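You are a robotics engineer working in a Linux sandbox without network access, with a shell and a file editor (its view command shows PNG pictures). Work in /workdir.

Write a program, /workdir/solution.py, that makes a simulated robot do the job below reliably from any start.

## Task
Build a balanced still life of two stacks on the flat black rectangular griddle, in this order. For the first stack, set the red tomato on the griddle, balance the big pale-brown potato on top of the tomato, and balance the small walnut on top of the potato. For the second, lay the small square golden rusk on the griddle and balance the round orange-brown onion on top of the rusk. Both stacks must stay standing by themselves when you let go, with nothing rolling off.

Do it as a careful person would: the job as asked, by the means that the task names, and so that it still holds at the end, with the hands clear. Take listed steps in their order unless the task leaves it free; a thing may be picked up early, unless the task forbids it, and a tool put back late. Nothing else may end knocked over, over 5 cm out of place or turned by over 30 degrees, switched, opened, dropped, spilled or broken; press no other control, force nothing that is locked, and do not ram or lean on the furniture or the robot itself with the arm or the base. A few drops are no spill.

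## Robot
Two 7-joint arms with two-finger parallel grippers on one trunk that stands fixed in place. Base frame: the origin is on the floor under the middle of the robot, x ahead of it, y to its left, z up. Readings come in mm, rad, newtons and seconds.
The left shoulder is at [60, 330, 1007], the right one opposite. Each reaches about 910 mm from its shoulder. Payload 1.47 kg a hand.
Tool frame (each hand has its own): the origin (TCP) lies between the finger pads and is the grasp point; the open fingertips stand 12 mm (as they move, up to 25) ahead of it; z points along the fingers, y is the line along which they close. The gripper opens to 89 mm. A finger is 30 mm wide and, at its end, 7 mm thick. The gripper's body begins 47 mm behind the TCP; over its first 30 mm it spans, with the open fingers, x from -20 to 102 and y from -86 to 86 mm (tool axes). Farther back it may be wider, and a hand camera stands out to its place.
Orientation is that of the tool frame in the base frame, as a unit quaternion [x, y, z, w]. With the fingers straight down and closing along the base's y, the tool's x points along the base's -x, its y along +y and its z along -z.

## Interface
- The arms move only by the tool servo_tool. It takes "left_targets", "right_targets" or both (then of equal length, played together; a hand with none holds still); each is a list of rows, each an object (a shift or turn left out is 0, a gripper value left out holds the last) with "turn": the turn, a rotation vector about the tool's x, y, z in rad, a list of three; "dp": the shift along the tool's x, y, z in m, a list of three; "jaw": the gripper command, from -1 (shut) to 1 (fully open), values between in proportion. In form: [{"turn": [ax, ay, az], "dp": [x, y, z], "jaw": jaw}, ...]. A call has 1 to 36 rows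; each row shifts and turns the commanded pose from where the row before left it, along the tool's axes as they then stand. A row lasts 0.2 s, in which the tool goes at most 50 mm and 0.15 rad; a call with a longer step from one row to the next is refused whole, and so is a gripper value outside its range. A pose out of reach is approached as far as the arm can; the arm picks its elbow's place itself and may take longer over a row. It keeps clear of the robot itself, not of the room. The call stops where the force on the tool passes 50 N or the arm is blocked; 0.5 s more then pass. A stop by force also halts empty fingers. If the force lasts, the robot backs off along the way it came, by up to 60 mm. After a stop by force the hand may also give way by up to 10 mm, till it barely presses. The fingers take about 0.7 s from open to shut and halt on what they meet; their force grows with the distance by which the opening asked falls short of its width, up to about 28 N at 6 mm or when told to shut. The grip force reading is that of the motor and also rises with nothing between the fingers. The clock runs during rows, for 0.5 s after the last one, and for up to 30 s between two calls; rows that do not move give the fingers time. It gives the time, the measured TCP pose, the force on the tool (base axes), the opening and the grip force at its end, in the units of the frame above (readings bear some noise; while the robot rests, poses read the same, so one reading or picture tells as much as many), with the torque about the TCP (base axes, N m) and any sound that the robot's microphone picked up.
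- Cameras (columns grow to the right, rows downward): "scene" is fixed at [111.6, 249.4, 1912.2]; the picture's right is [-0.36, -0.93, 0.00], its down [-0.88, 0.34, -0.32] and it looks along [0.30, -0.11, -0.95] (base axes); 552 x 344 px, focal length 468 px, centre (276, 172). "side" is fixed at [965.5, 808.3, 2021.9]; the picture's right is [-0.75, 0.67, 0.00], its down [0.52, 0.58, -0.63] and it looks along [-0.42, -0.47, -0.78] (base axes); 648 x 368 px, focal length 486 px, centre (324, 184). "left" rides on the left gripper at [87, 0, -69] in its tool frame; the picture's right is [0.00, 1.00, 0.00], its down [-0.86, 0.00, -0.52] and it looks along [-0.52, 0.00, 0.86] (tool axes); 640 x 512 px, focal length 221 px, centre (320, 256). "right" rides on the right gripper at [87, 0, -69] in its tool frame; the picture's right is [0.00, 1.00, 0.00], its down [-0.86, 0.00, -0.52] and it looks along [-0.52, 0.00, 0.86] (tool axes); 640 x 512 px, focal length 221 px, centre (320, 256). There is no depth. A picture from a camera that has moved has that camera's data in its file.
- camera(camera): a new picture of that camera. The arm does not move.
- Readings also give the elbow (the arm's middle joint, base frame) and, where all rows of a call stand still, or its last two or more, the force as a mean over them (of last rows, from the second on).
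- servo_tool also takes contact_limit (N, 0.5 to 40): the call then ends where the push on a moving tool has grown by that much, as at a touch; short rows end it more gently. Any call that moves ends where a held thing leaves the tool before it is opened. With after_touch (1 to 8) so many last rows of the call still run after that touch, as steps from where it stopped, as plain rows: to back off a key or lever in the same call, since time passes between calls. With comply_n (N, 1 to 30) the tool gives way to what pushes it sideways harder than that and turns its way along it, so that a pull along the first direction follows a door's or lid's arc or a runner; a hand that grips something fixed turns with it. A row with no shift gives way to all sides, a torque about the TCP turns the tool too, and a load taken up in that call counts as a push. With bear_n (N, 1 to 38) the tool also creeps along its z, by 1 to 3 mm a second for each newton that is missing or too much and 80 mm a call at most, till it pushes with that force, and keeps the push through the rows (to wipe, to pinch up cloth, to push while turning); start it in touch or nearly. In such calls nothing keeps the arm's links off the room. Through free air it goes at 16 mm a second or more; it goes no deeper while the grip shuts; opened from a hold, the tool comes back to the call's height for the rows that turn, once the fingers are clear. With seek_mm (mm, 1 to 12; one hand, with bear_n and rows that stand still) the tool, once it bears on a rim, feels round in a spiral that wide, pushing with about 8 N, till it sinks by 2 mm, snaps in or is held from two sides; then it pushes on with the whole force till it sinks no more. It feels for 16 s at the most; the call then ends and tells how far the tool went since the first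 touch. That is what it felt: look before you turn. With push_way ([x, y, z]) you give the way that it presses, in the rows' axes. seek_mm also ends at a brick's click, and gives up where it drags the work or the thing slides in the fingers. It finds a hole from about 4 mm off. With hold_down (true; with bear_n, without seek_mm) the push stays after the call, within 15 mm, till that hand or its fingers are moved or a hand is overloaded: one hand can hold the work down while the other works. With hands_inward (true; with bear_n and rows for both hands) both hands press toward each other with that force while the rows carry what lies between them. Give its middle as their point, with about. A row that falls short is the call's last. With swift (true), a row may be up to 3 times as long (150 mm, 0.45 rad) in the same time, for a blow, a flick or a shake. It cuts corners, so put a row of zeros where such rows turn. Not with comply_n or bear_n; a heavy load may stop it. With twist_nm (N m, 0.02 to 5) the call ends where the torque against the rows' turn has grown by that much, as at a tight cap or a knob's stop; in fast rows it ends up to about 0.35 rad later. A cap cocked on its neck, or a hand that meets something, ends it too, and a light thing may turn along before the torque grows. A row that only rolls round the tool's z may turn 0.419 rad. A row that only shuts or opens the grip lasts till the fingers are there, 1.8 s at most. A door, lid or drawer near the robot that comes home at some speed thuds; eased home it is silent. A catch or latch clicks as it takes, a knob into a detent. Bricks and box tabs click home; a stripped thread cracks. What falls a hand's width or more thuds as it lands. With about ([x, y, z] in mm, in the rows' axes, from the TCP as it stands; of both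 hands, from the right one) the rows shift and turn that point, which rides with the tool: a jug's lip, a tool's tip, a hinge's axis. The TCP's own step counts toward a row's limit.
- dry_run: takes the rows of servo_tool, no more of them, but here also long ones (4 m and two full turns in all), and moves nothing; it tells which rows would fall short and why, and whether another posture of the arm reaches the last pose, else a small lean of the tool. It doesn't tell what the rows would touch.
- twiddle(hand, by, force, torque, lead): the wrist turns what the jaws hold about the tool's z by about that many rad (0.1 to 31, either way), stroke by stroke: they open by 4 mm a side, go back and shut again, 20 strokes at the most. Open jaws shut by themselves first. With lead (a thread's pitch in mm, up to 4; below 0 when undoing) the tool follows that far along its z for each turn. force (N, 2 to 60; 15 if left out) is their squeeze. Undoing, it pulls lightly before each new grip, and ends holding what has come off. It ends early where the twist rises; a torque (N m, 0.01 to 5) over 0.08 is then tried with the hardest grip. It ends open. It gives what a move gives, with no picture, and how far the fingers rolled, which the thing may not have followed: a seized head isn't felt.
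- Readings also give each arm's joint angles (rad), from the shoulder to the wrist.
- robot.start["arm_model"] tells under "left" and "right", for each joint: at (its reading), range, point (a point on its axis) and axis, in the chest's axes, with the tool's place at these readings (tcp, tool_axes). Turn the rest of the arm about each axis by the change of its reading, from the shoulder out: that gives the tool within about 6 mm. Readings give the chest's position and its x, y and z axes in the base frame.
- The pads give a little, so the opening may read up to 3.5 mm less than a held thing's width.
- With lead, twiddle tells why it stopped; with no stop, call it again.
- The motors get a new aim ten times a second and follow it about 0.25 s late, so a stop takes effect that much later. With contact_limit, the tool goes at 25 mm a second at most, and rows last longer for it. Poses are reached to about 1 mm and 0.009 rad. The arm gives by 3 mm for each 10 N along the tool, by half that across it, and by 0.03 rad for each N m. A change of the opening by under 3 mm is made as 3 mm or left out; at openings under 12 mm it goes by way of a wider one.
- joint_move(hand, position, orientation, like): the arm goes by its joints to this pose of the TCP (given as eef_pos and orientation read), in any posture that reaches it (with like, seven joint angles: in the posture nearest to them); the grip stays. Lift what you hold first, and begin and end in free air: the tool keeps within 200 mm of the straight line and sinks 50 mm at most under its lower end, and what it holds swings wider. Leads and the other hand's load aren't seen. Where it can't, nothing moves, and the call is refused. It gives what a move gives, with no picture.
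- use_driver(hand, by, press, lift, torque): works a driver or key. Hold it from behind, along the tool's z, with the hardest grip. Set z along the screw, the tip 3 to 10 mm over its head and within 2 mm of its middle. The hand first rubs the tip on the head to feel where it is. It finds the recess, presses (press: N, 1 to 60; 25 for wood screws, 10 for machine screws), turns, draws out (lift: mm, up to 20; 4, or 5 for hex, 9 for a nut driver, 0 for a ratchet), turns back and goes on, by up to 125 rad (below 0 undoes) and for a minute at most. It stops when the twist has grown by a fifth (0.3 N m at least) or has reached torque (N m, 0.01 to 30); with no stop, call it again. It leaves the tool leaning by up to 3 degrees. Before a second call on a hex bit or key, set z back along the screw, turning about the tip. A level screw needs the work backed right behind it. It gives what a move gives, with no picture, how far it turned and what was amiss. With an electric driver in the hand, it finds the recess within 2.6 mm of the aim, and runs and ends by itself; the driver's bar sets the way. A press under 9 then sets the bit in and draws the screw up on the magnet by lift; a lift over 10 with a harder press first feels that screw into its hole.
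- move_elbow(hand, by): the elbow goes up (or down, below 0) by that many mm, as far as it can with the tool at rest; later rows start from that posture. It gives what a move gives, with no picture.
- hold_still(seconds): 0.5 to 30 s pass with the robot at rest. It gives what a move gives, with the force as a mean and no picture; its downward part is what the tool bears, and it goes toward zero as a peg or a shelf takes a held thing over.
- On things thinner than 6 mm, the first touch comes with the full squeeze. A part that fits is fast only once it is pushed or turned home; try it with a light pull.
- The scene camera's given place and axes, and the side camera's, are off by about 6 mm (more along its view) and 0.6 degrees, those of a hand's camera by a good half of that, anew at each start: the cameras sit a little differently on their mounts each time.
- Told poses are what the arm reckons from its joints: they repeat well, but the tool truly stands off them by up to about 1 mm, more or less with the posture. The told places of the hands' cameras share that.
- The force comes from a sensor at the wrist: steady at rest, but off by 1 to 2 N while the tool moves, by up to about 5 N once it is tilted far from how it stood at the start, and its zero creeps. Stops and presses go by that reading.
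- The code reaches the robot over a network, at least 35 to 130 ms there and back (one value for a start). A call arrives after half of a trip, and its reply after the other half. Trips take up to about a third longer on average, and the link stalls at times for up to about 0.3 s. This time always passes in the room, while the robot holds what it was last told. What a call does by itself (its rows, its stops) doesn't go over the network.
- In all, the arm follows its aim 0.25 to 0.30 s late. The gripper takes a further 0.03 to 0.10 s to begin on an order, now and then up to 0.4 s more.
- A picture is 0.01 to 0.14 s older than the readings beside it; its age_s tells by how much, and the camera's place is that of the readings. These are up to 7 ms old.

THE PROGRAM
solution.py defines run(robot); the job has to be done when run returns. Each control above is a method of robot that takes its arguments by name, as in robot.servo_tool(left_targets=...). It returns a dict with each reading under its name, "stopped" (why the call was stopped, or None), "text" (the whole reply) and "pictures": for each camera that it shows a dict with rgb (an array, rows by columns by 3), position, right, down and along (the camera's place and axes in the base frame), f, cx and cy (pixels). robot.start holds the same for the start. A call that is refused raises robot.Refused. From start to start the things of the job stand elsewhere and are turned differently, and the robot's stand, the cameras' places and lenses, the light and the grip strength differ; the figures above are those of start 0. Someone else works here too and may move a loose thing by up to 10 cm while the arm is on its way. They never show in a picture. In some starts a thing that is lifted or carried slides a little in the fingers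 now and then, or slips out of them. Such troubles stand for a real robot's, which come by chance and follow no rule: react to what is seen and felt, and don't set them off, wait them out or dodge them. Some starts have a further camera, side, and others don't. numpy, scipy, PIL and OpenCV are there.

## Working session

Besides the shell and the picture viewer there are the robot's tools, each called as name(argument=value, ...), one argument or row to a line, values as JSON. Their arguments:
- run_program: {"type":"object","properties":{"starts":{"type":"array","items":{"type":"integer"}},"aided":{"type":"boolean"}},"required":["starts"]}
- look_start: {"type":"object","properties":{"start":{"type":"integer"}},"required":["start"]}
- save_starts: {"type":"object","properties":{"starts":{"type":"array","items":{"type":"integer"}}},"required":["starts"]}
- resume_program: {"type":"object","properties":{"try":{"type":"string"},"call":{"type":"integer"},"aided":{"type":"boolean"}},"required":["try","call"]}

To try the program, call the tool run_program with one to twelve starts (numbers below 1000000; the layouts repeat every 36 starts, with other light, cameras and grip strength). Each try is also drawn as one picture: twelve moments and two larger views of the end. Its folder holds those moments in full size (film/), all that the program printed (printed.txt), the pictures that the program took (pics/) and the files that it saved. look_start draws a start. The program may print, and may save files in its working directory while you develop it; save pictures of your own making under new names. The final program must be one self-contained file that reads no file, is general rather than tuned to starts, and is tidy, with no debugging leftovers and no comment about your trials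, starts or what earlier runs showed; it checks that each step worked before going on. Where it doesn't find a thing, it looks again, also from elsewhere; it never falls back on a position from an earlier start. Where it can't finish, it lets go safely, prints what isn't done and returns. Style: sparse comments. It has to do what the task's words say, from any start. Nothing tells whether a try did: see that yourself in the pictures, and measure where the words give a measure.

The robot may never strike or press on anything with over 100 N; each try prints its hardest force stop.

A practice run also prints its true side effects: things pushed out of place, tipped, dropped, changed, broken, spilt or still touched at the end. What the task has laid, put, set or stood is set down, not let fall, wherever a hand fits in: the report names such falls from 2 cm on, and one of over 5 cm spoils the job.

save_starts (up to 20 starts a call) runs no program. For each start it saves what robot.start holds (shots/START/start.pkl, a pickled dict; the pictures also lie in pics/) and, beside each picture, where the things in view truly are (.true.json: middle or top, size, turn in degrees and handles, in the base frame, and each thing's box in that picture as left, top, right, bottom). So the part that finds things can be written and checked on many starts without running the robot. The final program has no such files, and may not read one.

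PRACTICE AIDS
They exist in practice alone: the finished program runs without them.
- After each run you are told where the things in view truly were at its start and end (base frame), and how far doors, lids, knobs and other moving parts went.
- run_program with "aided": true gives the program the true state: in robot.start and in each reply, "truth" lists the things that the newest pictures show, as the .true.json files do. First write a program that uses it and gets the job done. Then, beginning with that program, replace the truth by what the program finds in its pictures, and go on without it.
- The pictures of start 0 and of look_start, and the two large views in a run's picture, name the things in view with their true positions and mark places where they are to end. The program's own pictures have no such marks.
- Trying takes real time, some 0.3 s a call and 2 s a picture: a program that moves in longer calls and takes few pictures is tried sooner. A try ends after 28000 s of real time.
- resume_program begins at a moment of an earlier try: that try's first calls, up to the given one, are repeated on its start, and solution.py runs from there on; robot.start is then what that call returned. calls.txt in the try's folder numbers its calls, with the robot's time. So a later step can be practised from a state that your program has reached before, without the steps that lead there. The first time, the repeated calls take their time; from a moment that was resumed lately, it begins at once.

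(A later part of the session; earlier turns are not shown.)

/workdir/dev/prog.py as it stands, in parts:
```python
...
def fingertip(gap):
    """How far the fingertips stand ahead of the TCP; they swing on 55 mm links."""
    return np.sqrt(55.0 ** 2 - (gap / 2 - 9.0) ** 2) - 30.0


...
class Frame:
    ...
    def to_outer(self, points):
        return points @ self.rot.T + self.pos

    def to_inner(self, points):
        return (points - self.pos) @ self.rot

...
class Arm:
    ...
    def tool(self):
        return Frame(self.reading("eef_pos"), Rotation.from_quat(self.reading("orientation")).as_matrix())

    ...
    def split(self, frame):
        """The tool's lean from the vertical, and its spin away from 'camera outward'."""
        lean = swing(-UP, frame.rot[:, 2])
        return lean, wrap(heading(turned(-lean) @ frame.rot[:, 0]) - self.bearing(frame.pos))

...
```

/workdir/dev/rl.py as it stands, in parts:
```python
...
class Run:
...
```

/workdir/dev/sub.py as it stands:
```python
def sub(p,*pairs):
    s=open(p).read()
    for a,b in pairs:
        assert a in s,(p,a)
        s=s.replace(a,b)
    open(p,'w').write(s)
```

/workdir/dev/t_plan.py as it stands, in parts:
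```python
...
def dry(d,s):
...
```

```bash
cd /workdir/runs; sed -n 232,256p 019_start15/log.txt | cut -c1-230; echo; sed -n 108,110p 019_start25/log.txt | cut -c1-330; grep -n "elbow" 019_start25/log.txt | cut -c1-150 | head -40
```

```text
2752 1394 study #227 True walnut at [429.  49. 905.] err [-1.2  0.5 -0.4] dyaw 0 tilt 0/0 n3 e1.09 lean 0 
2753 1394 grasp walnut spin -23 tilt 34 roll 0 spare 16 hold (0, 0) turn 0 of 0 flat [ 477.7 -136.9  982.2]
2762 1400 moved #228 False walnut at [429.  49. 905.] err [-1.1  0.4 -0.4] dyaw 0 tilt 0/0 n4 e1.12
2766 1403 moved #229 False walnut at [429.  49. 905.] err [-1.1  0.4 -0.4] dyaw 0 tilt 0/0 n5 e1.06
2770 1405 moved #230 False walnut at [429.  49. 905.] err [-0.9  0.3 -0.4] dyaw 0 tilt 0/0 n6 e1.07
2773 1407 set_gap 30.5 -> 30.0 F 0.1
2775 1409 set_gap 33.3 -> 33.2 F 0.0
2777 1410 set_gap 29.3 -> 29.2 F 0.1
2779 1412 set_gap 32.5 -> 32.0 F 0.0
2782 1414 set_gap 27.9 -> 27.6 F 0.1
2784 1415 set_gap 30.9 -> 30.8 F 0.1
2786 1416 set_gap 26.1 -> 25.6 F 0.0
2788 1418 set_gap 28.9 -> 28.8 F 0.0
2790 1420 set_gap 24.1 -> 23.6 F 0.1
2795 1422 set_gap 50.5 -> 50.4 F 0.1
2795 1422 pick SETBACK the fingers missed the walnut
2806 1430 elbow [ 174. -188. 1243.] [  7.9 -35.1  14. ] tool [ 0.  -0.2 -0.2] 0.002 1.2s None
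2834 1448 study #233 True potato at [ 475. -138.  961.] err [-0.9  0.6 -0. ] dyaw 0 tilt 8/8 n3 e0.87 lean 8 REL [ 0.  0. 46.] yaw -43 tilt 8/7
2856 1461 study #236 True walnut at [446.  54. 905.] err [-1.3  0.3 -0.2] dyaw 0 tilt 0/0 n3 e1.29 lean 0 
2857 1461 grasp walnut spin -12 tilt 25 roll 0 spare 16 hold (0, 0) turn 0 of 0 flat [ 477.5 -136.9  982.4]
2868 1468 moved #237 False walnut at [446.  54. 905.] err [-1.1  0.3 -0.2] dyaw 0 tilt 1/0 n4 e1.28
2872 1471 moved #238 False walnut at [446.  54. 905.] err [-1.1  0.2 -0.3] dyaw 0 tilt 0/0 n5 e1.29
2877 1473 moved #239 False walnut at [446.  54. 905.] err [-1.   0.2 -0.3] dyaw 0 tilt 0/0 n6 e1.31
2882 1476 set_gap 30.3 -> 34.0 F 18.6
2882 1476 lift [-17.7 -17.7  30. ]

 922  498 release potato ASIDE
 941  509 move FAIL [ 616.  193. 1012.] lean [-0.4  0.1  0. ] spin 1.5 off [ -9.6 -11.3  -1.9] J [ 2.4 -1.1 -1.3  1.6 -1.1  1.7  2.1] | stopped in row 15 (left hand): the arm was blocked (forearm on something outside); the commanded pose is now the measured one
 953  516 travel SETBACK the arm did not get there (stopped in row 15 (left hand): the arm was blocked (forearm on something outside); the commanded pose is now the measured one)
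11: 176   94 elbow [ -69.  537. 1177.] [-12.2 -10.1   3.1] tool [ 0.   0.  -0.1] 0.003 1.0s None
30: 304  167 elbow [-161.  340. 1206.] [42.1 75.2 22.9] tool [0.1 0.4 0.2] 0.003 1.2s None
33: 322  176 elbow [-141.  418. 1208.] [118.1  51.7  48.2] tool [-0.2  0.1  0.2] 0.002 1.3s None
45: 412  223 elbow [ 256.  327. 1231.] [-8.2 -8.2  7. ] tool [-0.3  0.2  0.1] 0.001 1.0s None
46: 419  227 elbow [ 240.  352. 1243.] [-18.2 -33.3  13.3] tool [ 0.  -0.2 -0.1] 0.000 1.2s None
49: 460  249 elbow [ 284.  406. 1187.] [-10.2 -44.8  25. ] tool [ 0.2 -0.1  0.3] 0.000 1.3s None
50: 466  253 elbow [ 272.  418. 1196.] [ -5.1 -46.3  21.1] tool [-0.3 -0.9  0.8] 0.002 1.2s None
51: 472  257 elbow [ 266.  428. 1198.] [ -1.1 -33.7  15.2] tool [0.2 0.2 0.5] 0.000 1.2s None
58: 507  279 elbow [ 282.  326. 1205.] [-4.9 -6.   5.1] tool [ 0.   0.1 -0.1] 0.003 1.0s None
59: 515  284 elbow [ 251.  359. 1233.] [-16.  -36.2  13.8] tool [ 0.1 -0.1  0.2] 0.003 1.1s None
60: 541  300 elbow [ 245.  375. 1236.] [-12.9 -35.6  13.9] tool [ 0.1  0.2 -0.2] 0.002 1.2s None
62: 569  315 elbow [ -69.  224. 1254.] [ 9.2 61.1 21.9] tool [0.1 0.  0. ] 0.000 1.2s None
64: 603  337 elbow [ 282.  331. 1205.] [0. 0. 0.] tool [0.4 0.5 0.3] 0.000 0.9s None
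65: 606  339 elbow [ 283.  338. 1204.] [-4. -7.  5.] tool [-0.1 -0.1  0.1] 0.000 1.0s None
66: 610  341 elbow [ 279.  330. 1209.] [-2.2 -2.9  1.8] tool [ 0.1  0.1 -0.2] 0.000 1.0s None
67: 614  344 elbow [ 239.  402. 1233.] [ -9.  -37.1  15. ] tool [ 0.2 -0.3  0.7] 0.002 1.2s None
75: 669  369 elbow [ 254.  316. 1232.] [-16.8 -15.2  13. ] tool [ 0.   0.  -0.1] 0.003 1.1s None
78: 675  372 elbow [ 242.  339. 1242.] [-23.2 -27.   15.6] tool [ 0.1 -0.2 -0.2] 0.000 1.1s None
79: 679  374 elbow [ 225.  312. 1254.] [-1.7 -2.9  0.6] tool [0.  0.1 0.1] 0.002 0.9s None
83: 734  402 elbow [ 282.  476. 1140.] [-46.9 -83.   98.9] tool [0.1 0.4 0.5] 0.003 1.5s None
84: 742  407 elbow [ 236.  382. 1242.] [-13.9 -35.1  14.1] tool [0.1 0.5 0.6] 0.000 1.2s None
85: 748  411 elbow [ 238.  352. 1244.] [-18.  -32.7  14.2] tool [0.4 0.7 0.3] 0.002 1.2s None
86: 753  415 elbow [ 255.  330. 1232.] [-13.8 -16.7  11. ] tool [0.1 0.1 0. ] 0.000 1.0s None
87: 763  421 elbow [ 306.  300. 1172.] [0.1 1.2 0.9] tool [0.1 0.2 0.1] 0.002 0.9s None
89: 777  428 elbow [ 158.  417. 1275.] [-31.  -47.9  19.1] tool [ 0.4  0.3 -0.2] 0.002 1.1s None
90: 783  432 elbow [ 215.  381. 1256.] [-26.  -41.1  19.1] tool [-0.2 -0.2 -0.5] 0.009 1.3s None
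91: 787  435 elbow [ 276.  337. 1212.] [ -7.  -10.1   7.2] tool [ 0.  -0.1 -0.1] 0.003 1.0s None
92: 796  440 elbow [ 245.  368. 1237.] [-13.  -34.2  12.9] tool [ 0.  -0.1 -0.1] 0.000 1.1s None
93: 822  456 elbow [ 237.  378. 1241.] [ -9.  -27.8  11.2] tool [-0.3  0.  -0.4] 0.002 1.1s None
101: 877  480 elbow [ 302.  301. 1179.] [-1.1  0.1  0.1] tool [0.2 0.2 0.4] 0.003 0.9s None
104: 884  482 elbow [ 293.  342. 1192.] [-25.8 -25.   27.7] tool [ 0.   0.3 -0.1] 0.004 1.1s None
105: 888  484 elbow [ 272.  316. 1216.] [-10.2 -10.    7.9] tool [ 0.   0.2 -0.1] 0.002 1.0s None
137:1445  781 elbow [  -4.  195. 1265.] [38.  85.  34.1] tool [0.9 0.  0.3] 0.002 2.3s None
164:1734  935 elbow [-167.  409. 1183.] [42.1 58.8 11.8] tool [-0.2 -0.1  0.2] 0.003 1.2s None
180:1867  998 elbow [-107.  307. 1252.] [103.9  59.9  43. ] tool [ 0.1  0.1 -0.1] 0.003 1.5s None
194:2010 1058 elbow [ -33.  428. 1272.] [-11.2 -56.1  11. ] tool [ 0.2 -0.3 -0.1] 0.002 1.2s None
226:2394 1225 elbow [ 168.  235. 1267.] [-2.2 31.9 11.2] tool [ 0.  -0.2  0.4] 0.004 1.1s None
```

```bash
cd /workdir/runs; for s in 2 4 25; do echo == $s; grep -n "grasp\|SETBACK\|FLIP\|FAIL" 019_start$s/log.txt | cut -c1-200; done
```

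```text
== 2
1:   0    0 FLIP mode
12: 169   96 grasp tomato spin 24 tilt 0 roll 0 spare 16 hold (0, 0) turn 0 of 0 flat [489.  291.  893.7]
32: 307  175 grasp potato ROUGH spin 82 tilt 51 roll 0 spare 11 hold (0.0, 0.0) turn 78 of 167 flat [659.  291.  893.7]
46: 461  261 grasp potato ROUGH spin 121 tilt -17 roll 0 spare 11 hold (0.0, 0.0) turn 89 of 168 flat [659.  291.  893.7]
59: 670  380 grasp potato ROUGH spin 58 tilt 0 roll 0 spare 11 hold (0.0, 0.0) turn 67 of 168 flat [659.  291.  893.7]
73: 811  455 grasp potato ROUGH spin 105 tilt -34 roll 0 spare 11 hold (0.0, 6.0) turn 100 of 167 flat [659.  291.  893.7]
86: 965  536 FLIP done
87: 969  536 grasp potato ROUGH spin 3 tilt 42 roll -16 spare 11 hold (0.0, 0.0) turn 89 of 168 flat [659.  291.  893.7]
102:1181  648 grasp potato ROUGH spin -16 tilt 0 roll -22 spare 11 hold (0.0, 0.0) turn 63 of 115 flat [659.  291.  893.7]
107:1219  670 move FAIL [610. 273. 963.] lean [ 0.4 -0.1  0. ] spin -0.3 off [-0.8 -0.4 -0.6] J [ 0.2  0.2  0.1  1.8 -0.5  1.1  0.1] | stopped in row 5 (left hand): the held thing left the tool; the c
108:1220  670 weigh_up SETBACK the potato slipped out of the fingers
112:1365  749 grasp potato ROUGH spin -20 tilt -17 roll -21 spare 11 hold (0.0, 0.0) turn 52 of 84 flat [659.  291.  893.7]
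124:1482  811 grasp potato spin 27 tilt 0 roll 0 spare 16 hold (0, 0) turn 0 of 0 flat [490.4 286.7 938.1]
129:1508  826 move FAIL [654. 301. 954.] lean [0. 0. 0.] spin 0.5 off [-0.8 -1.2 -0.4] J [ 0.   0.4  0.   1.5 -0.   1.2  0.5] | stopped in row 5 (left hand): the held thing left the tool; the commande
130:1509  826 weigh_up SETBACK the potato slipped out of the fingers
134:1632  899 grasp potato spin 48 tilt 0 roll 0 spare 16 hold (0, 0) turn 0 of 0 flat [490.4 286.6 937.5]
150:1786  970 grasp walnut spin -105 tilt -17 roll 0 spare 16 hold (0, 0) turn 0 of 0 flat [491.2 286.9 983.1]
166:1936 1043 grasp rusk spin 13 tilt 14 roll 0 spare 16 hold (0, 0) turn 0 of 0 flat [659.  291.  893.7]
180:2064 1100 grasp onion spin 24 tilt 34 roll 0 spare 16 hold (0, 0) turn 0 of 0 flat [658.4 291.2 918.7]
== 4
1:   0    0 FLIP mode
13: 177  104 grasp tomato spin -64 tilt 0 roll 0 spare 16 hold (0, 0) turn 0 of 0 flat [488.6 208.5 893.8]
31: 316  184 grasp potato ROUGH spin -135 tilt 0 roll -22 spare 11 hold (0.0, 0.0) turn 67 of 167 flat [658.6 208.5 893.8]
38: 348  205 move FAIL [329. 126. 961.] lean [-0.4 -0.   0. ] spin -2.4 off [-0.4  0.7 -1. ] J [ 0.7 -0.7 -0.3  2.7  0.2  0.8 -2.6] | stopped in row 5 (left hand): the held thing left the tool; the co
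39: 349  205 weigh_up SETBACK the potato slipped out of the fingers
44: 465  275 grasp potato ROUGH spin 71 tilt 51 roll 0 spare 11 hold (0.0, 0.0) turn 78 of 167 flat [658.6 208.5 893.8]
60: 679  392 grasp potato ROUGH spin 128 tilt -34 roll 0 spare 11 hold (-8.0, 3.0) turn 100 of 168 flat [658.6 208.5 893.8]
79: 897  498 FLIP done
80: 901  498 grasp potato ROUGH spin -2 tilt 42 roll -16 spare 11 hold (0.0, 0.0) turn 89 of 167 flat [658.6 208.5 893.8]
93:1032  568 grasp potato spin -71 tilt 0 roll 0 spare 16 hold (0, 0) turn 0 of 0 flat [488.9 209.3 937.6]
109:1191  655 grasp walnut spin -89 tilt -17 roll 0 spare 16 hold (0, 0) turn 0 of 1 flat [490.2 209.7 982.8]
113:1203  662 pick SETBACK the walnut is no longer where it was
117:1278  706 grasp walnut spin 33 tilt 0 roll 0 spare 16 hold (0, 0) turn 0 of 1 flat [490.3 209.5 983. ]
134:1420  781 grasp rusk spin 27 tilt 14 roll 0 spare 16 hold (0, 0) turn 0 of 0 flat [658.6 208.5 893.8]
150:1534  844 grasp onion spin 35 tilt 34 roll 0 spare 16 hold (0, 0) turn 0 of 0 flat [657.8 210.  918.8]
== 25
1:   0    0 FLIP mode
13: 178   94 grasp tomato spin 12 tilt 0 roll 0 spare 16 hold (0, 0) turn 0 of 0 flat [439.5 176.3 895.5]
32: 309  167 grasp potato ROUGH spin 54 tilt 34 roll 0 spare 11 hold (0.0, 0.0) turn 67 of 167 flat [609.5 176.3 895.5]
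48: 446  238 grasp potato ROUGH spin -88 tilt 34 roll 0 spare 11 hold (-8.0, 3.0) turn 78 of 167 flat [609.5 176.3 895.5]
56: 487  266 move FAIL [659. 219. 957.] lean [-0.6  0.1  0. ] spin -1.6 off [ 1.  -0.6  1.2] J [ 2.6 -0.7 -2.4  1.4  0.2  1.3 -1.7] | stopped in row 5 (left hand): the held thing left the tool; the co
57: 488  266 weigh_up SETBACK the potato slipped out of the fingers
69: 623  345 grasp potato ROUGH spin 63 tilt -17 roll 0 spare 11 hold (0.0, 0.0) turn 89 of 167 flat [609.5 176.3 895.5]
95: 830  456 grasp potato ROUGH spin 65 tilt -17 roll 0 spare 11 hold (0.0, 0.0) turn 89 of 167 flat [609.5 176.3 895.5]
109: 941  509 move FAIL [ 616.  193. 1012.] lean [-0.4  0.1  0. ] spin 1.5 off [ -9.6 -11.3  -1.9] J [ 2.4 -1.1 -1.3  1.6 -1.1  1.7  2.1] | stopped in row 15 (left hand): the arm was blocked (forearm 
110: 953  516 travel SETBACK the arm did not get there (stopped in row 15 (left hand): the arm was blocked (forearm on something outside); the commanded pose is now the measured one)
114:1096  595 grasp potato ROUGH spin 117 tilt -34 roll 0 spare 11 hold (0.0, 6.0) turn 100 of 168 flat [609.5 176.3 895.5]
118:1132  618 pick SETBACK the potato is no longer where it was
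122:1256  686 grasp potato ROUGH spin 104 tilt -34 roll 18 spare 11 hold (-8.0, 3.0) turn 100 of 167 flat [609.5 176.3 895.5]
135:1422  769 FLIP done
136:1426  769 grasp potato ROUGH spin 21 tilt 51 roll 0 spare 11 hold (0.0, 0.0) turn 78 of 167 flat [609.5 176.3 895.5]
150:1608  872 grasp potato spin 107 tilt 0 roll 0 spare 16 hold (0, 0) turn 0 of 0 flat [440.  175.4 938.4]
166:1753  944 grasp walnut spin -80 tilt -17 roll 0 spare 16 hold (0, 0) turn 0 of 2 flat [439.9 174.5 984.2]
183:1902 1016 grasp rusk spin 0 tilt 14 roll 0 spare 16 hold (0, 0) turn 0 of 0 flat [609.5 176.3 895.5]
210:2198 1130 grasp onion spin 75 tilt 34 roll 0 spare 16 hold (0, 0) turn 0 of 0 flat [608.1 176.2 920.1]
```

```bash
cd /workdir/runs/019_start15; ls pics | tail -3; ls pics | wc -l; grep -n "" calls.txt | awk '$0 ~ /14[0-2][0-9]\./' | head -30 | cut -c1-200
```

```text
997_right.png
999_right.json
999_right.png
566
785:785 1400.5 s servo_tool
786:786 1400.5 s camera
787:787 1402.8 s servo_tool
788:788 1402.8 s camera
789:789 1405.3 s servo_tool
790:790 1405.3 s camera
791:791 1407.3 s servo_tool
792:792 1408.7 s servo_tool
793:793 1410.1 s servo_tool
794:794 1411.5 s servo_tool
795:795 1413.5 s servo_tool
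796:796 1414.9 s servo_tool
797:797 1416.5 s servo_tool
798:798 1417.9 s servo_tool
799:799 1419.5 s servo_tool
800:800 1422.3 s servo_tool
801:801 1424.0 s servo_tool
802:802 1425.4 s servo_tool
803:803 1428.4 s servo_tool
804:804 1429.6 s move_elbow
805:805 1429.7 s camera
```

```bash
cd /workdir/dev; cat rl.py; sed -n 1,60p src/b_things.py | cut -c1-160
```

```text
"load a logged run"
from common import *
from prog import *
import os,re
np.set_printoptions(precision=2,suppress=True,linewidth=200)
NAMES=dict(tomato='tomato',potato='potato',walnut='walnut',rusk='hard rusk',onion='onion')
class FA:
    def __init__(s): s.lens_error=np.zeros(7)
class Run:
    def __init__(s,d):
        s.d=d='/workdir/runs/'+d; s.P=pickle.load(open(d+'/pics.pkl','rb')); s.fa=FA(); s.fa.lens_error=s.P[-1]['lens']
        s.F=[f for f in sorted(glob.glob(d+'/pics/*.png')) if re.search('(left|right).png',f) and not os.path.basename(f).startswith('000')]
        assert len(s.F)==len(s.P),(len(s.F),len(s.P))
    def view(s,n):
        p=dict(s.P[n]); p['rgb']=cv2.imread(s.F[n])[...,::-1]; s.fa.tool=Frame(p['pos'],p['R']); s.fa.gap=p['gap']; return View(p,s.fa)
    def truth(s,n,name):
        for k in range(n,-1,-1):
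            for t in s.P[k]['truth'] or []:
                if t['name']==NAMES.get(name,name): return Frame(np.array(t['centre']),yawed(np.radians(t['yaw'])))
TH={t.name:t for t in make_things()}
def overlay(view,o,track,n=240):
    v=o.camera; c=v.project(track.frame.pos); r=np.abs(v.project(track.body)-c).max()*1.3; k=n/2/r
    M=np.array([[k,0,n/2-k*c[0]],[0,k,n/2-k*c[1]]]); im=cv2.warpAffine(np.clip(view.balanced()*1.3,0,255).astype(np.uint8),M,(n,n),flags=cv2.INTER_CUBIC)
    cv2.polylines(im,[cv2.convexHull((((v.project(track.body)-c)*k+n/2)*16).astype(np.int32))],True,(0,128,255),1,cv2.LINE_AA,4)
    for q in (v.centre+v.f*o.rays[:,:2]/o.rays[:,2:]-c)*k+n/2: cv2.circle(im,(int(round(q[0])),int(round(q[1]))),0,(0,255,0),-1)
    return im
# ---------------------------------------------------------------- the things

# Corners of each convex shape in 0.1 mm, as the thing rests on a level top; of the rusk, one eighth.
SHAPES = {
    "tomato": """
        -115,-6,-210 -60,-102,-210 -49,132,-210 -113,-83,-208 -1,-136,-208 14,104,-207 -152,-36,-206 -113,94,-205
        -72,-152,-205 65,-106,-200 84,95,-198 50,152,-190 128,-53,-188 78,-163,-183 -118,-157,-182 -165,-101,-181
        -7,-201,-181 121,73,-179 -73,173,-178 -169,67,-164 -193,-37,-157 7,208,-155 -81,-205,-154 122,141,-151
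        -117,183,-141 88,191,-136 158,-117,-133 -157,-171,-129 -156,149,-129 162,88,-127 111,-185,-122 181,-32,-121
        58,-222,-115 -70,227,-110 -14,-238,-110 -207,-108,-105 35,228,-99 135,170,-90 -213,38,-84 -86,-232,-79
        -191,126,-79 -148,-199,-76 -147,196,-72 173,117,-52 -190,-158,-50 84,216,-49 167,-161,-48 -102,228,-30
        -44,244,-26 209,-11,-22 44,-243,-10 10,238,-10 -134,-215,-3 105,-219,2 130,172,8 -143,201,8 -46,-247,15
        207,-105,25 -206,118,29 203,49,33 55,213,39 -169,174,50 -196,-145,62 217,-56,62 159,-175,63 -102,212,66
        -236,-51,73 171,96,74 -16,218,77 -225,45,82 94,170,84 213,-17,103 27,-224,108 -117,-197,110 133,122,114
        -33,-222,115 -199,93,124 56,168,127 197,-101,128 90,-197,128 -203,-96,149 178,28,150 -218,3,153 -108,156,154
        130,-158,159 -168,98,168 -44,-182,178 159,-95,182 -157,-108,182 -10,129,188 164,-38,193 -184,0,193
        125,45,195 -88,98,201 -135,67,202 63,87,202 37,-146,213 75,28,224 96,-28,234 88,-79,234""",
    "potato": """
        207,-146,-245 -117,185,-245 272,-90,-241 -284,87,-240 -108,-205,-238 103,-214,-237 214,115,-235 -15,191,-234
        255,67,-232 -284,-6,-227 232,-174,-218 367,-12,-176 350,106,-175 -280,-184,-174 237,209,-168 -157,-279,-164
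        -155,230,-162 -342,98,-158 -379,-5,-144 74,272,-124 365,-124,-109 388,112,-98 422,-3,-84 182,275,-83
        5,295,-82 -166,263,-81 308,210,-80 -307,-226,-79 -422,-5,-79 387,124,-79 -259,-253,-79 41,-289,-78
        -294,204,-76 205,-263,-75 312,-221,-74 -174,-294,-40 -301,-223,-27 180,242,22 -391,-5,25 -289,207,27
        414,-12,28 7,293,29 328,-230,33 -168,269,33 -363,-124,36 396,-133,37 -293,192,44 -278,-217,57 164,-274,58
        9,258,116 -149,231,119 -3,-275,123 376,-3,123 -320,-108,123 287,-203,126 375,-122,132 164,-262,136
        192,165,168 247,116,171 288,-87,178 -244,79,181 16,-224,183 -104,176,183 -196,-150,187 216,-143,196
        -264,-89,197 -280,-3,201 105,-183,205 -155,4,234 -135,-62,243""",
    "walnut": """
        88,75,-150 22,91,-147 51,-97,-145 121,-52,-143 -109,46,-135 -86,-81,-126 -129,-26,-120 1,-126,-113
        77,-129,-105 168,0,-104 63,139,-97 137,89,-97 -155,56,-87 156,-76,-85 -55,139,-60 -82,-132,-57 -177,2,-51
        7,-156,-48 91,-144,-34 136,115,-30 -167,-53,-28 185,11,-27 134,-107,5 89,145,11 12,154,13 -139,104,16
        -133,-113,19 -69,-143,20 -182,20,23 161,-53,25 147,92,31 -160,-58,55 -111,-105,76 -50,129,78 73,124,78
        -117,85,79 133,13,99 130,-47,101 -4,-112,101 62,-99,103 -30,89,119 -116,-33,120 -55,7,148 48,13,149
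        -21,-58,153""",
    "rusk": """
        226,99,40 143,179,42 202,156,53 155,158,94 201,115,96 142,98,120""",
    "onion": """
        -127,-62,-300 -26,-147,-300 -11,43,-296 -152,72,-289 -172,-149,-287 -216,-20,-278 -34,181,-272 115,5,-270
        -70,-216,-267 99,187,-246 -239,-149,-242 -144,207,-242 -16,-262,-240 -127,-252,-237 -267,-51,-232
        167,-158,-230 113,-225,-230 -244,101,-227 -215,-212,-214 24,278,-207 231,-43,-207 -278,-116,-194
        -54,294,-192 -151,261,-189 -18,-298,-188 -210,220,-182 -173,-258,-180 228,155,-178 -295,-13,-172
        -260,-175,-168 150,263,-167 94,-294,-164 243,-181,-158 180,-253,-157 -107,-293,-155 -287,86,-154
        -116,299,-152 -291,-89,-146 -256,182,-140 7,323,-140 -185,266,-135 -214,-231,-133 296,35,-128 111,307,-117
        274,-186,-115 -75,321,-102 205,-262,-100 211,249,-100 15,-314,-99 -279,123,-94 -223,232,-85 278,163,-84
        -270,-129,-82 -150,291,-79 -196,-227,-72 -99,-287,-70 -292,1,-68 326,-74,-62 132,-294,-61 317,63,-60
        -14,325,-52 88,316,-51 292,-178,-40 -268,98,-39 -85,307,-38 -237,185,-37 188,270,-36 231,-240,-25
        271,185,-18 -157,261,-14 17,-288,-9 53,304,-2 329,-40,2 311,-127,9 153,266,19 127,-267,20 313,57,31
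        -33,277,35 238,192,38 263,-180,41 314,-51,54 193,-216,59 294,66,67 280,-115,75 108,227,79 224,-143,102
        277,-43,102 205,120,110 246,8,121 -99,-56,290""",
}


@dataclass(eq=False)
class Thing:
    name: str
    hue: float
    hues: tuple
    saturation: float
    wobble: float          # how much its resting tilt varies
    feet: tuple            # directions in its own axes that point down when it rests firmly
```

```bash
cd /workdir/dev; sed -n 60,125p src/b_things.py | cut -c1-160; cat > v15.py <<'E'
from rl import *
r=Run('019_start15')
ims=[cv2.imread(r.F[n]) for n in (229,230,238,239)]
cv2.imwrite('v.png',np.vstack([np.hstack(ims[:2]),np.hstack(ims[2:])]))
for n in (229,230,231,238,239): print(n,r.P[n]['pos'],r.P[n]['gap'],[t['centre'] for t in r.P[n]['truth'] if t['name']=='walnut'])
E
python v15.py
```

```text
    feet: tuple            # directions in its own axes that point down when it rests firmly
    seats: tuple = ()      # for each foot, x and y of the flat that is then on top, and its normal
    base: "Thing" = None
    squeeze: float = 4.0   # how far under its width the fingers are told to close
    firm: float = 10.0     # grip force that is enough

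    def __post_init__(self):
        self.shape = np.array(SHAPES[self.name].replace(",", " ").split(), float).reshape(-1, 3) / 10
        if self.name == "rusk":
            self.shape = np.vstack([self.shape * signs for signs in 2 * CORNERS - 1])
        hull = ConvexHull(self.shape)
        self.faces = hull.equations
        wedges = self.shape[hull.simplices]
        self.mass_centre = np.average(wedges.sum(1) / 4, axis=0, weights=abs(np.linalg.det(wedges)))
        self.rest_height = -self.shape[:, 2].min()
        self.width = np.ptp(self.shape, axis=0) @ [0.4, 0.4, 0.2]
        self.skin = self.surface(np.zeros(3), directions(300))
        self.feet = unit(np.array(self.feet, float))

    def surface(self, inside, ways):
        """Where rays from a point inside leave the shape."""
        depth = -(self.faces[:, :3] @ inside + self.faces[:, 3])
        return inside + ways * (depth / np.maximum(ways @ self.faces[:, :3].T, 1e-9)).min(-1, keepdims=True)

    def distance(self, points):
        return (points @ self.faces[:, :3].T + self.faces[:, 3]).max(1)

    def foot(self, frame):
        return (self.feet @ frame.rot[2]).argmin()

    def lean(self, frame):
        return angle_between(self.feet, -frame.rot[2]).min()

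    def undersides(self, frame, partial):
        """Directions in its own axes that could be made to point down, each with how far it is from a foot."""
        down, lean = -frame.rot[2], self.lean(frame)
        if lean < 0.1 or not partial:
            return [(0.0, down if lean < 0.1 else self.feet[self.foot(frame)])]
        turns = [swing(down, foot) for foot in self.feet]
        ways = [turned(share * turn) @ down for turn in turns
                for share in np.linspace(0, 1, int(np.linalg.norm(turn) / 0.2) + 2)]
        return [(angle_between(self.feet, way).min(), way) for way in ways]

    def top(self, frame):
        """Point and normal of the flat that is uppermost in that frame."""
        x, y, normal = self.seats[self.foot(frame)]
        point = self.surface(np.array([x, y, 0.0]), UP * np.sign(normal[2]))
        return frame.to_outer(point), frame.rot @ unit(np.array(normal))


def make_things():
    """The things in the order in which they are set down."""
    tomato = Thing("tomato", 12.0, (-12, 20), 0.755, 0.01, (-UP,), ((-0.5, -1.5, (-0.16, 0.04, 1.0)),),
                   squeeze=2.6, firm=4.5)
    potato = Thing("potato", 36.3, (30, 46), 0.43, 0.02, (-UP,), ((5.0, -0.5, (0.15, 0.05, 1.0)),),
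                   base=tomato, squeeze=8.5)
    walnut = Thing("walnut", 30.3, (22, 37), 0.47, 0.05, (-UP, (0.08, -0.84, 0.54)), base=potato)
    rusk = Thing("rusk", 34.4, (29.5, 43), 0.56, 0.01, (-UP, UP), ((0.0, 0.0, UP), (0.0, 0.0, -UP)))
    onion = Thing("onion", 24.5, (17, 30), 0.6, 0.07, (-UP, (0.17, -0.06, -0.98)), base=rusk, squeeze=8.5)
    return [tomato, potato, walnut, rusk, onion]


229 [394.1  35.9 957.7] 50.8 [[430.0, 49.0, 905.0]]
230 [415.   44.3 924.4] 50.8 [[430.0, 49.0, 905.0]]
231 [ 492.  -130.5 1038.3] 50.4 [[447.0, 54.0, 905.0]]
238 [422.9  39.7 959.7] 50.4 [[447.0, 54.0, 905.0]]
239 [437.9  48.5 923.6] 50.4 [[447.0, 54.0, 905.0]]
```

View /workdir/dev/v.png

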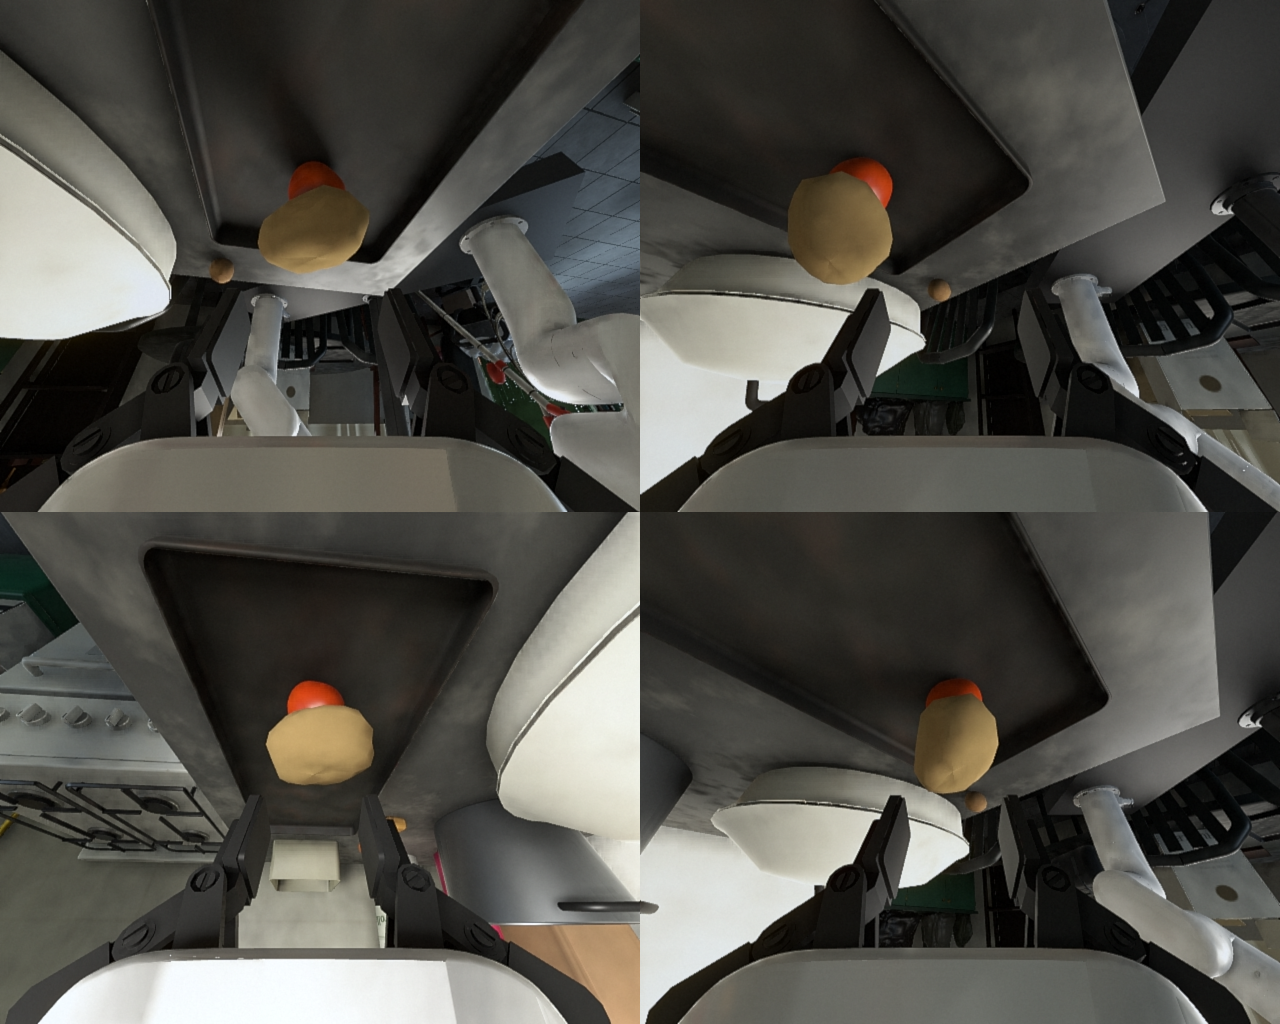

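```bash
cd /workdir/dev; python - <<'E'
from sub import sub
sub('rl.py',("sorted(glob.glob(d+'/pics/*.png'))","sorted(glob.glob(d+'/pics/*.png'),key=lambda f:int(os.path.basename(f).split('_')[0]))"))
E
python v15.py
```

```text
229 [394.1  35.9 957.7] 50.8 [[430.0, 49.0, 905.0]]
230 [415.   44.3 924.4] 50.8 [[430.0, 49.0, 905.0]]
231 [ 492.  -130.5 1038.3] 50.4 [[447.0, 54.0, 905.0]]
238 [422.9  39.7 959.7] 50.4 [[447.0, 54.0, 905.0]]
239 [437.9  48.5 923.6] 50.4 [[447.0, 54.0, 905.0]]
```

View /workdir/dev/v.png

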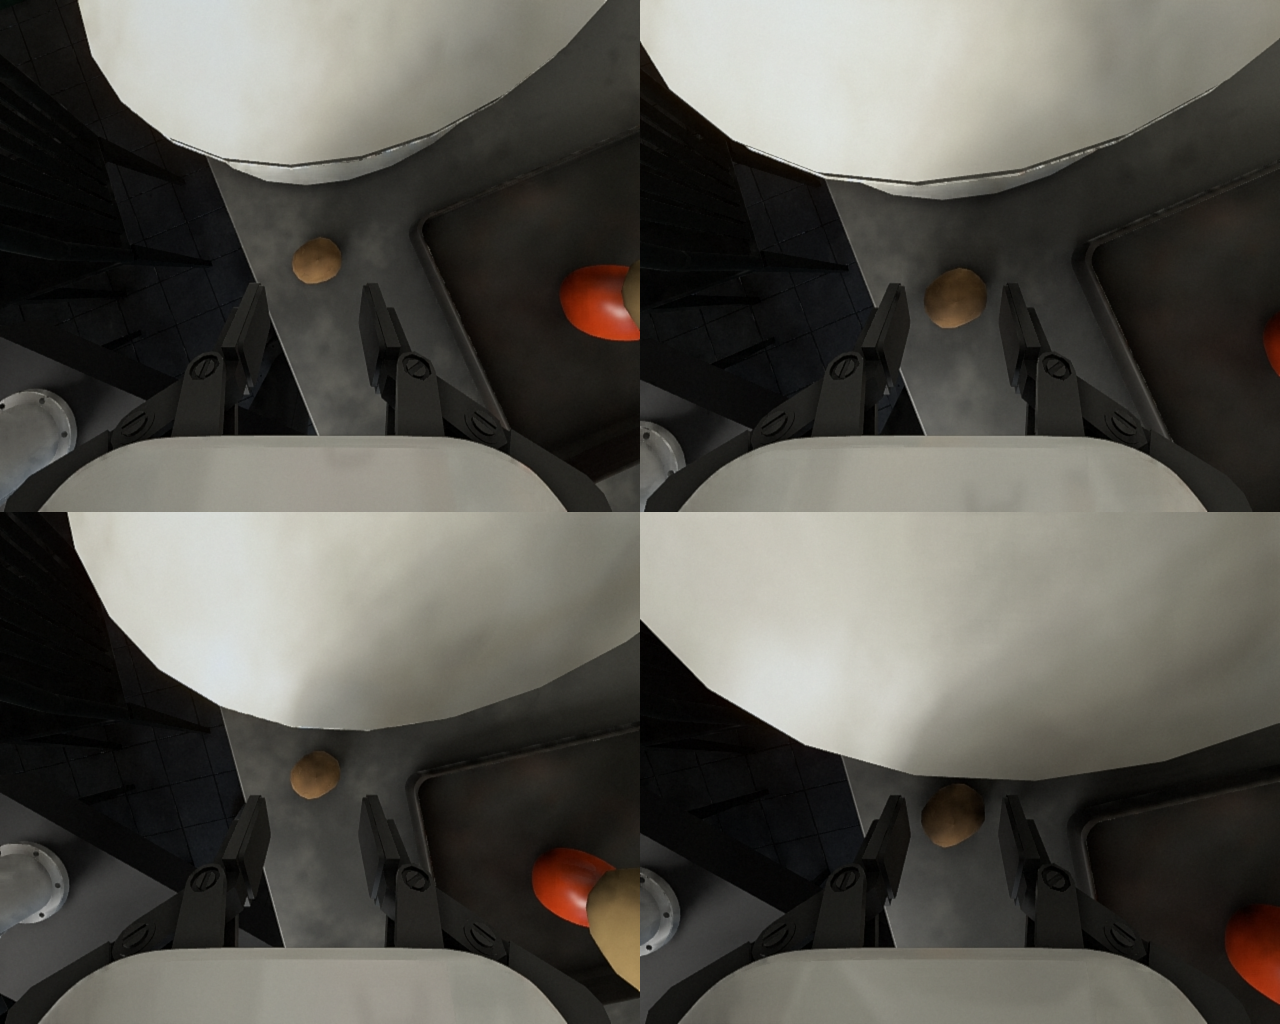

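```bash
cd /workdir/dev; cat t_plan.py; ls -d ../runs/01[3-9]* | tr '\n' ' '; grep -h "grasp walnut" ../runs/01[3-9]*/log.txt | awk '{print $8}' | sort -n | uniq -c;  grep -h "grasp rusk" ../runs/01[3-9]*/log.txt | grep -v ROUGH| awk '{print $8}' | sort -n | uniq -c; grep -l "fingers missed" ../runs/*/log.txt
```

```text
from rl import *
import sys,time
class RB: pass
def world(d,s,side=None):
    R=pickle.load(open(f'/workdir/runs/{d}/room.pkl','rb')); st,tr,_=load(s); rb=RB(); rb.start=st
    T=make_things(); P=np.array([tr[NAMES[t.name]]['centre'] for t in T])
    arm=min((Arm(rb,k) for k in('left','right')),key=lambda a:np.linalg.norm(P-a.shoulder,axis=1).max())
    room=Room(arm,890.); room.tall=R['tall']; room.griddle=Frame(*R['griddle'])
    for t in T: q=tr[NAMES[t.name]]; room.tracks[t]=Track(t,Frame(np.array(q['centre']),yawed(np.radians(q['yaw']))),LOOSE)
    return T,room,Planner(room)
def do(room,plan,t,flat,base,rough=False):
    arm=room.arm; F=room.tracks[t].frame; t0=time.time(); g=plan.grasp(t,flat,base,rough)
    if not g: return None
    tool,w,_=g.on(t,F,room.ground(F.pos)); cl=room.clearance(tool,w+g.spare,room.obstacles(t)); del room.tracks[t]
    L=Load(t,tool.inverse()@F,g.underside,w); c,yaw=plan.best_yaw(L,flat,base,tool); G=resting_frame(L,*flat,yaw); t2=G@L.grip.inverse()
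    arm.aim=tool.shifted(30*UP)
    try: arm.aim=tool; arm.aim=plan.lift(L); z=str((arm.aim.pos-tool.pos).round()[:2]).replace('[0. 0.]','')+'/'.join('%d'%(f.pos[2]-tool.pos[2]) for f in plan.route(staging(t2),w,L))
    except Setback: z=-1
    room.tracks[t]=Track(t,G,LOOSE)
    return '%s%s w%d%s sp%d>%d t%d cl%d c%.1f z%s'%(t.name[0],'R'*rough,w,'!'*(g.spare<16),np.degrees(arm.split(tool)[1]),np.degrees(arm.split(t2)[1]),np.degrees(np.arcsin(g.rot[2,0])),cl,c,z)+(' lean %d>%d %s'%(np.degrees(t.lean(F)),np.degrees(t.lean(G)),g.hold) if rough else '')+(' %.0fs'%(time.time()-t0) if time.time()-t0>3 else '')
def dry(d,s):
    T,room,plan=world(d,s); out=[]
    for t in T:
        for _ in range(3):
            r=do(room,plan,t,t.base.top(room.tracks[t.base].frame) if t.base else plan.free_spot(t),t.base)
            if r: break
            r=do(room,plan,t,plan.free_spot(t),None,True)
            if r and not t.base: break
            out.append(r or (t is T[3] and do(room,plan,T[4],plan.free_spot(T[4],True),None,True)) or 'NO ROOM'); r='FAIL'
        out.append(r)
    print(s,' | '.join(out),flush=True)
if __name__=='__main__':
    for s in map(int,sys.argv[2:]): dry(f'{sys.argv[1]}_start{s}',s)
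../runs/013_start1 ../runs/013_start15 ../runs/013_start2 ../runs/013_start21 ../runs/013_start25 ../runs/013_start29 ../runs/013_start8 ../runs/013_start9 ../runs/014_start0 ../runs/015_start0 ../runs/015_start1 ../runs/015_start15 ../runs/015_start2 ../runs/015_start21 ../runs/015_start25 ../runs/015_start29 ../runs/015_start3 ../runs/015_start4 ../runs/015_start5 ../runs/015_start8 ../runs/015_start9 ../runs/016_start0 ../runs/016_start15 ../runs/016_start2 ../runs/016_start21 ../runs/016_start25 ../runs/016_start4 ../runs/016_start8 ../runs/017_start10 ../runs/017_start11 ../runs/017_start12 ../runs/017_start13 ../runs/017_start14 ../runs/017_start16 ../runs/017_start6 ../runs/017_start7 ../runs/018_start17 ../runs/018_start18 ../runs/018_start19 ../runs/018_start20 ../runs/018_start22 ../runs/018_start23 ../runs/018_start26 ../runs/018_start30 ../runs/019_start15 ../runs/019_start2 ../runs/019_start24 ../runs/019_start25 ../runs/019_start27 ../runs/019_start28 ../runs/019_start4 ../runs/019_start8       9 -17
      9 
      7 0
      6 tilt
      7 25
      1 34
      2 42
      1 51
      2 -17
      2 
     12 0
     14 14
      7 25
      3 34
../runs/019_start15/log.txt
```

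```bash
cd /workdir/dev; cat > t_all.py <<'E'
from t_plan import *
best={}
for d in sorted(glob.glob('/workdir/runs/01[3-9]_start*/room.pkl')+glob.glob('/workdir/runs/02*_start*/room.pkl')):
    d=d.split('/')[3]; best[int(d.split('start')[1])]=d
part=int(sys.argv[1])
for s in sorted(best)[part::2]:
    if s<36: dry(best[s],s)
E
python - <<'E'
from sub import sub
sub('t_plan.py',("return '%s%s w%d%s sp%d>%d t%d cl%d c%.1f z%s'%(t.name[0],'R'*rough,w,","return '%s%s d%.1f w%d%s sp%d>%d t%d cl%d c%.1f z%s'%(t.name[0],'R'*rough,fingertip(w)-tool.to_inner(F.to_outer(t.mass_centre))[2],w,"))
E
(python t_all.py 0 > /tmp/a0 2>&1 & python t_all.py 1 > /tmp/a1 2>&1; wait); cat /tmp/a0 /tmp/a1 | sort -n | sed 's/ c[0-9.]* z[^|]*//g'
```

```text
0 t d9.3 w45 sp79>4 t0 cl21| p d13.4 w58 sp-44>78 t0 cl13| w d4.6 w36 sp-81>-20 t-17 cl17| r d0.3 w35 sp17>18 t25 cl18| o d12.5 w63 sp5>13 t14 cl20
1 t d9.3 w44 sp-52>25 t0 cl34| p d13.4 w58 sp-44>69 t0 cl28| w d4.6 w34 sp-103>-19 t-17 cl19| r d0.3 w35 sp32>13 t25 cl6| o d11.1 w62! sp1>-41 t42 cl12
2 t d9.3 w49 sp26>-56 t0 cl12| p d13.4 w58 sp83>-92 t0 cl28| w d4.6 w36 sp-104>-26 t-17 cl14| r d3.3 w45 sp13>18 t14 cl10| o d12.1 w62 sp18>4 t34 cl19
3 t d9.3 w44 sp-69>29 t0 cl35| p d13.4 w58 sp54>73 t0 cl40| w d4.6 w36 sp-66>-15 t-17 cl22| r d7.0 w35 sp-137>-14 t0 cl23| o d10.6 w62 sp15>72 t51 cl20
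4 t d9.3 w49 sp-46>-71 t0 cl32| p d13.4 w58 sp44>82 t0 cl40| w d4.6 w36 sp-86>-15 t-17 cl17| r d3.3 w45 sp27>26 t14 cl8| o d12.1 w65 sp36>22 t34 cl20
5 t d9.3 w44 sp-29>28 t0 cl31| p d13.4 w58 sp-40>72 t0 cl27| w d4.6 w36 sp-79>-26 t-17 cl18| r d7.0 w45 sp-120>-15 t0 cl6| o d12.5 w62 sp-15>5 t25 cl16
6 t d9.3 w44 sp-104>33 t14 cl32| p d13.4 w58 sp-10>77 t0 cl31| w d-2.1 w33 sp114>40 t42 cl12| r d0.3 w35 sp20>7 t25 cl19| o d12.5 w64 sp30>23 t25 cl12
7 t d9.3 w44 sp-16>30 t0 cl37| p d13.4 w58 sp54>-105 t0 cl40| w d4.6 w36 sp-76>-24 t-17 cl29| r d7.0 w45 sp-72>-14 t0 cl24| o d12.1 w64 sp16>21 t34 cl9
8 t d9.3 w48 sp16>86 t0 cl20| p d13.4 w58 sp-1>80 t0 cl27| w d4.6 w36 sp-82>-22 t-17 cl14| rR d4.2 w47! sp-42>-5 t25 cl3| o d12.5 w64 sp3>15 t14 cl22
9 t d9.3 w44 sp-51>28 t0 cl34| p d13.4 w58 sp53>-107 t0 cl40| w d4.6 w36 sp-79>-26 t-17 cl23| r d0.3 w35 sp16>14 t25 cl9| o d10.6 w63 sp33>71 t51 cl16
10 t d9.3 w44 sp47>32 t0 cl28| p d13.4 w58 sp-37>76 t0 cl40| w d4.6 w36 sp-84>-22 t-17 cl13| r d7.0 w35 sp17>17 t0 cl18| o d12.1 w65 sp20>18 t34 cl17
11 t d9.3 w44 sp133>31 t14 cl31| p d13.4 w58 sp12>75 t0 cl33| w d-2.1 w33 sp109>37 t42 cl5| r d3.3 w35 sp-10>5 t14 cl14| o d12.1 w62 sp-5>1 t34 cl9
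12 t d9.3 w44 sp-51>27 t0 cl31| p d13.4 w58 sp-59>-108 t0 cl27| w d4.6 w34 sp-100>-17 t-17 cl21| r d7.0 w45 sp-94>-15 t0 cl19| o d12.1 w63 sp54>20 t34 cl18
13 t d9.3 w44 sp134>37 t14 cl35| p d13.4 w58 sp-64>-99 t0 cl18| w d2.5 w36 sp98>22 t25 cl15| r d7.0 w45 sp-100>-20 t0 cl34| o d10.6 w65 sp25>66 t51 cl15
14 t d9.3 w45 sp72>16 t0 cl14| p d13.4 w58 sp42>80 t0 cl40| w d9.0 w34 sp-112>-23 t0 cl15| r d2.5 w35 sp-128>-64 t-17 cl28| o d12.1 w64 sp5>15 t34 cl7
15 t d9.3 w44 sp-76>28 t0 cl22| p d13.4 w58 sp42>-107 t0 cl19| w d0.3 w34 sp-23>-1 t34 cl20| r d-2.1 w35 sp18>8 t34 cl19| o d10.6 w62 sp-27>4 t51 cl16
16 t d9.3 w45 sp-12>0 t0 cl14| p d13.4 w58 sp39>74 t0 cl40| w d2.5 w36 sp87>15 t25 cl10| r d7.0 w45 sp-105>-24 t0 cl15| o d12.1 w65 sp2>16 t34 cl10
17 t d9.3 w44 sp-10>37 t0 cl22| p d13.4 w58 sp47>-98 t0 cl40| w d4.6 w36 sp-80>-21 t-17 cl15| r d7.0 w35 sp-99>-19 t0 cl40| o d12.5 w64 sp-6>1 t25 cl16
18 t d9.3 w44 sp7>28 t0 cl31| p d13.4 w58 sp-48>-107 t0 cl23| w d4.6 w36 sp-82>-16 t-17 cl5| r d3.3 w35 sp35>15 t14 cl25| o d12.5 w63 sp1>10 t25 cl22
19 t d9.3 w45 sp-123>7 t14 cl20| p d13.4 w58 sp52>81 t0 cl40| w d-2.1 w33 sp121>44 t42 cl11| r d7.0 w35 sp-107>-19 t0 cl18| o d12.5 w62 sp9>16 t25 cl20
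20 t d9.3 w46 sp24>-5 t0 cl17| p d13.4 w58 sp-82>-92 t0 cl40| w d0.3 w34 sp-33>-11 t34 cl20| r d0.3 w45 sp29>24 t25 cl15| o d11.1 w63 sp-34>0 t42 cl15
21 t d9.3 w48 sp-59>-77 t0 cl29| p d13.4 w58 sp-46>96 t0 cl15| w d2.5 w36 sp98>22 t25 cl15| r d2.5 w35 sp-135>-19 t-17 cl25| o d12.5 w64 sp19>15 t14 cl20
22 t d9.3 w45 sp-63>7 t0 cl21| p d13.4 w58 sp39>-98 t0 cl40| w d0.3 w34 sp-83>-26 t-34 cl6| r d7.0 w35 sp-2>11 t0 cl25| o d11.1 w62 sp-3>-47 t42 cl9
23 t d9.3 w44 sp-18>37 t-17 cl24| p d13.4 w58 sp-4>-97 t0 cl23| w d2.5 w36 sp100>23 t25 cl8| r d7.0 w35 sp-98>-19 t0 cl31| o d12.5 w62 sp21>26 t25 cl16
24 t d9.3 w44 sp-29>28 t0 cl34| p d13.4 w58 sp10>-107 t0 cl30| w d4.6 w36 sp-69>-16 t-17 cl22| r d7.0 w35 sp-106>-15 t0 cl24| o d12.5 w62 sp23>20 t25 cl20
25 t d9.3 w49 sp52>-44 t0 cl16| p d13.4 w58 sp54>89 t0 cl40| w d4.6 w36 sp-77>-24 t-17 cl28| r d3.3 w35 sp0>15 t14 cl15| o d12.1 w62 sp75>21 t34 cl23
26 t d9.3 w44 sp-36>33 t0 cl34| p d13.4 w58 sp94>77 t0 cl28| w d4.6 w36 sp-102>-21 t-17 cl18| r d3.3 w35 sp41>22 t14 cl28| o d12.5 w62 sp1>8 t25 cl19
27 t d9.3 w49 sp11>-59 t0 cl15| p d13.4 w58 sp7>-85 t0 cl37| w d4.6 w36 sp-92>-19 t-17 cl20| r d-2.1 w35 sp44>54 t34 cl23| o d11.1 w65 sp9>-40 t42 cl21
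28 t d9.3 w44 sp133>37 t14 cl23| p d13.4 w58 sp40>-98 t0 cl39| w d2.5 w36 sp99>23 t25 cl8| r d0.3 w45 sp-8>10 t25 cl12| o d12.5 w63 sp6>16 t25 cl12
29 t d9.3 w44 sp21>41 t0 cl26| p d9.6 w58 sp15>-93 t-34 cl5| w d2.5 w34 sp-33>-13 t25 cl19| r d3.3 w35 sp-5>-8 t14 cl11| o d10.6 w65 sp-33>-2 t51 cl12
30 t d9.3 w48 sp17>79 t0 cl21| p d13.4 w58 sp54>73 t0 cl40| w d4.6 w36 sp-77>-24 t-17 cl26| r d3.3 w35 sp14>15 t14 cl9| o d12.5 w65 sp15>26 t25 cl19
```

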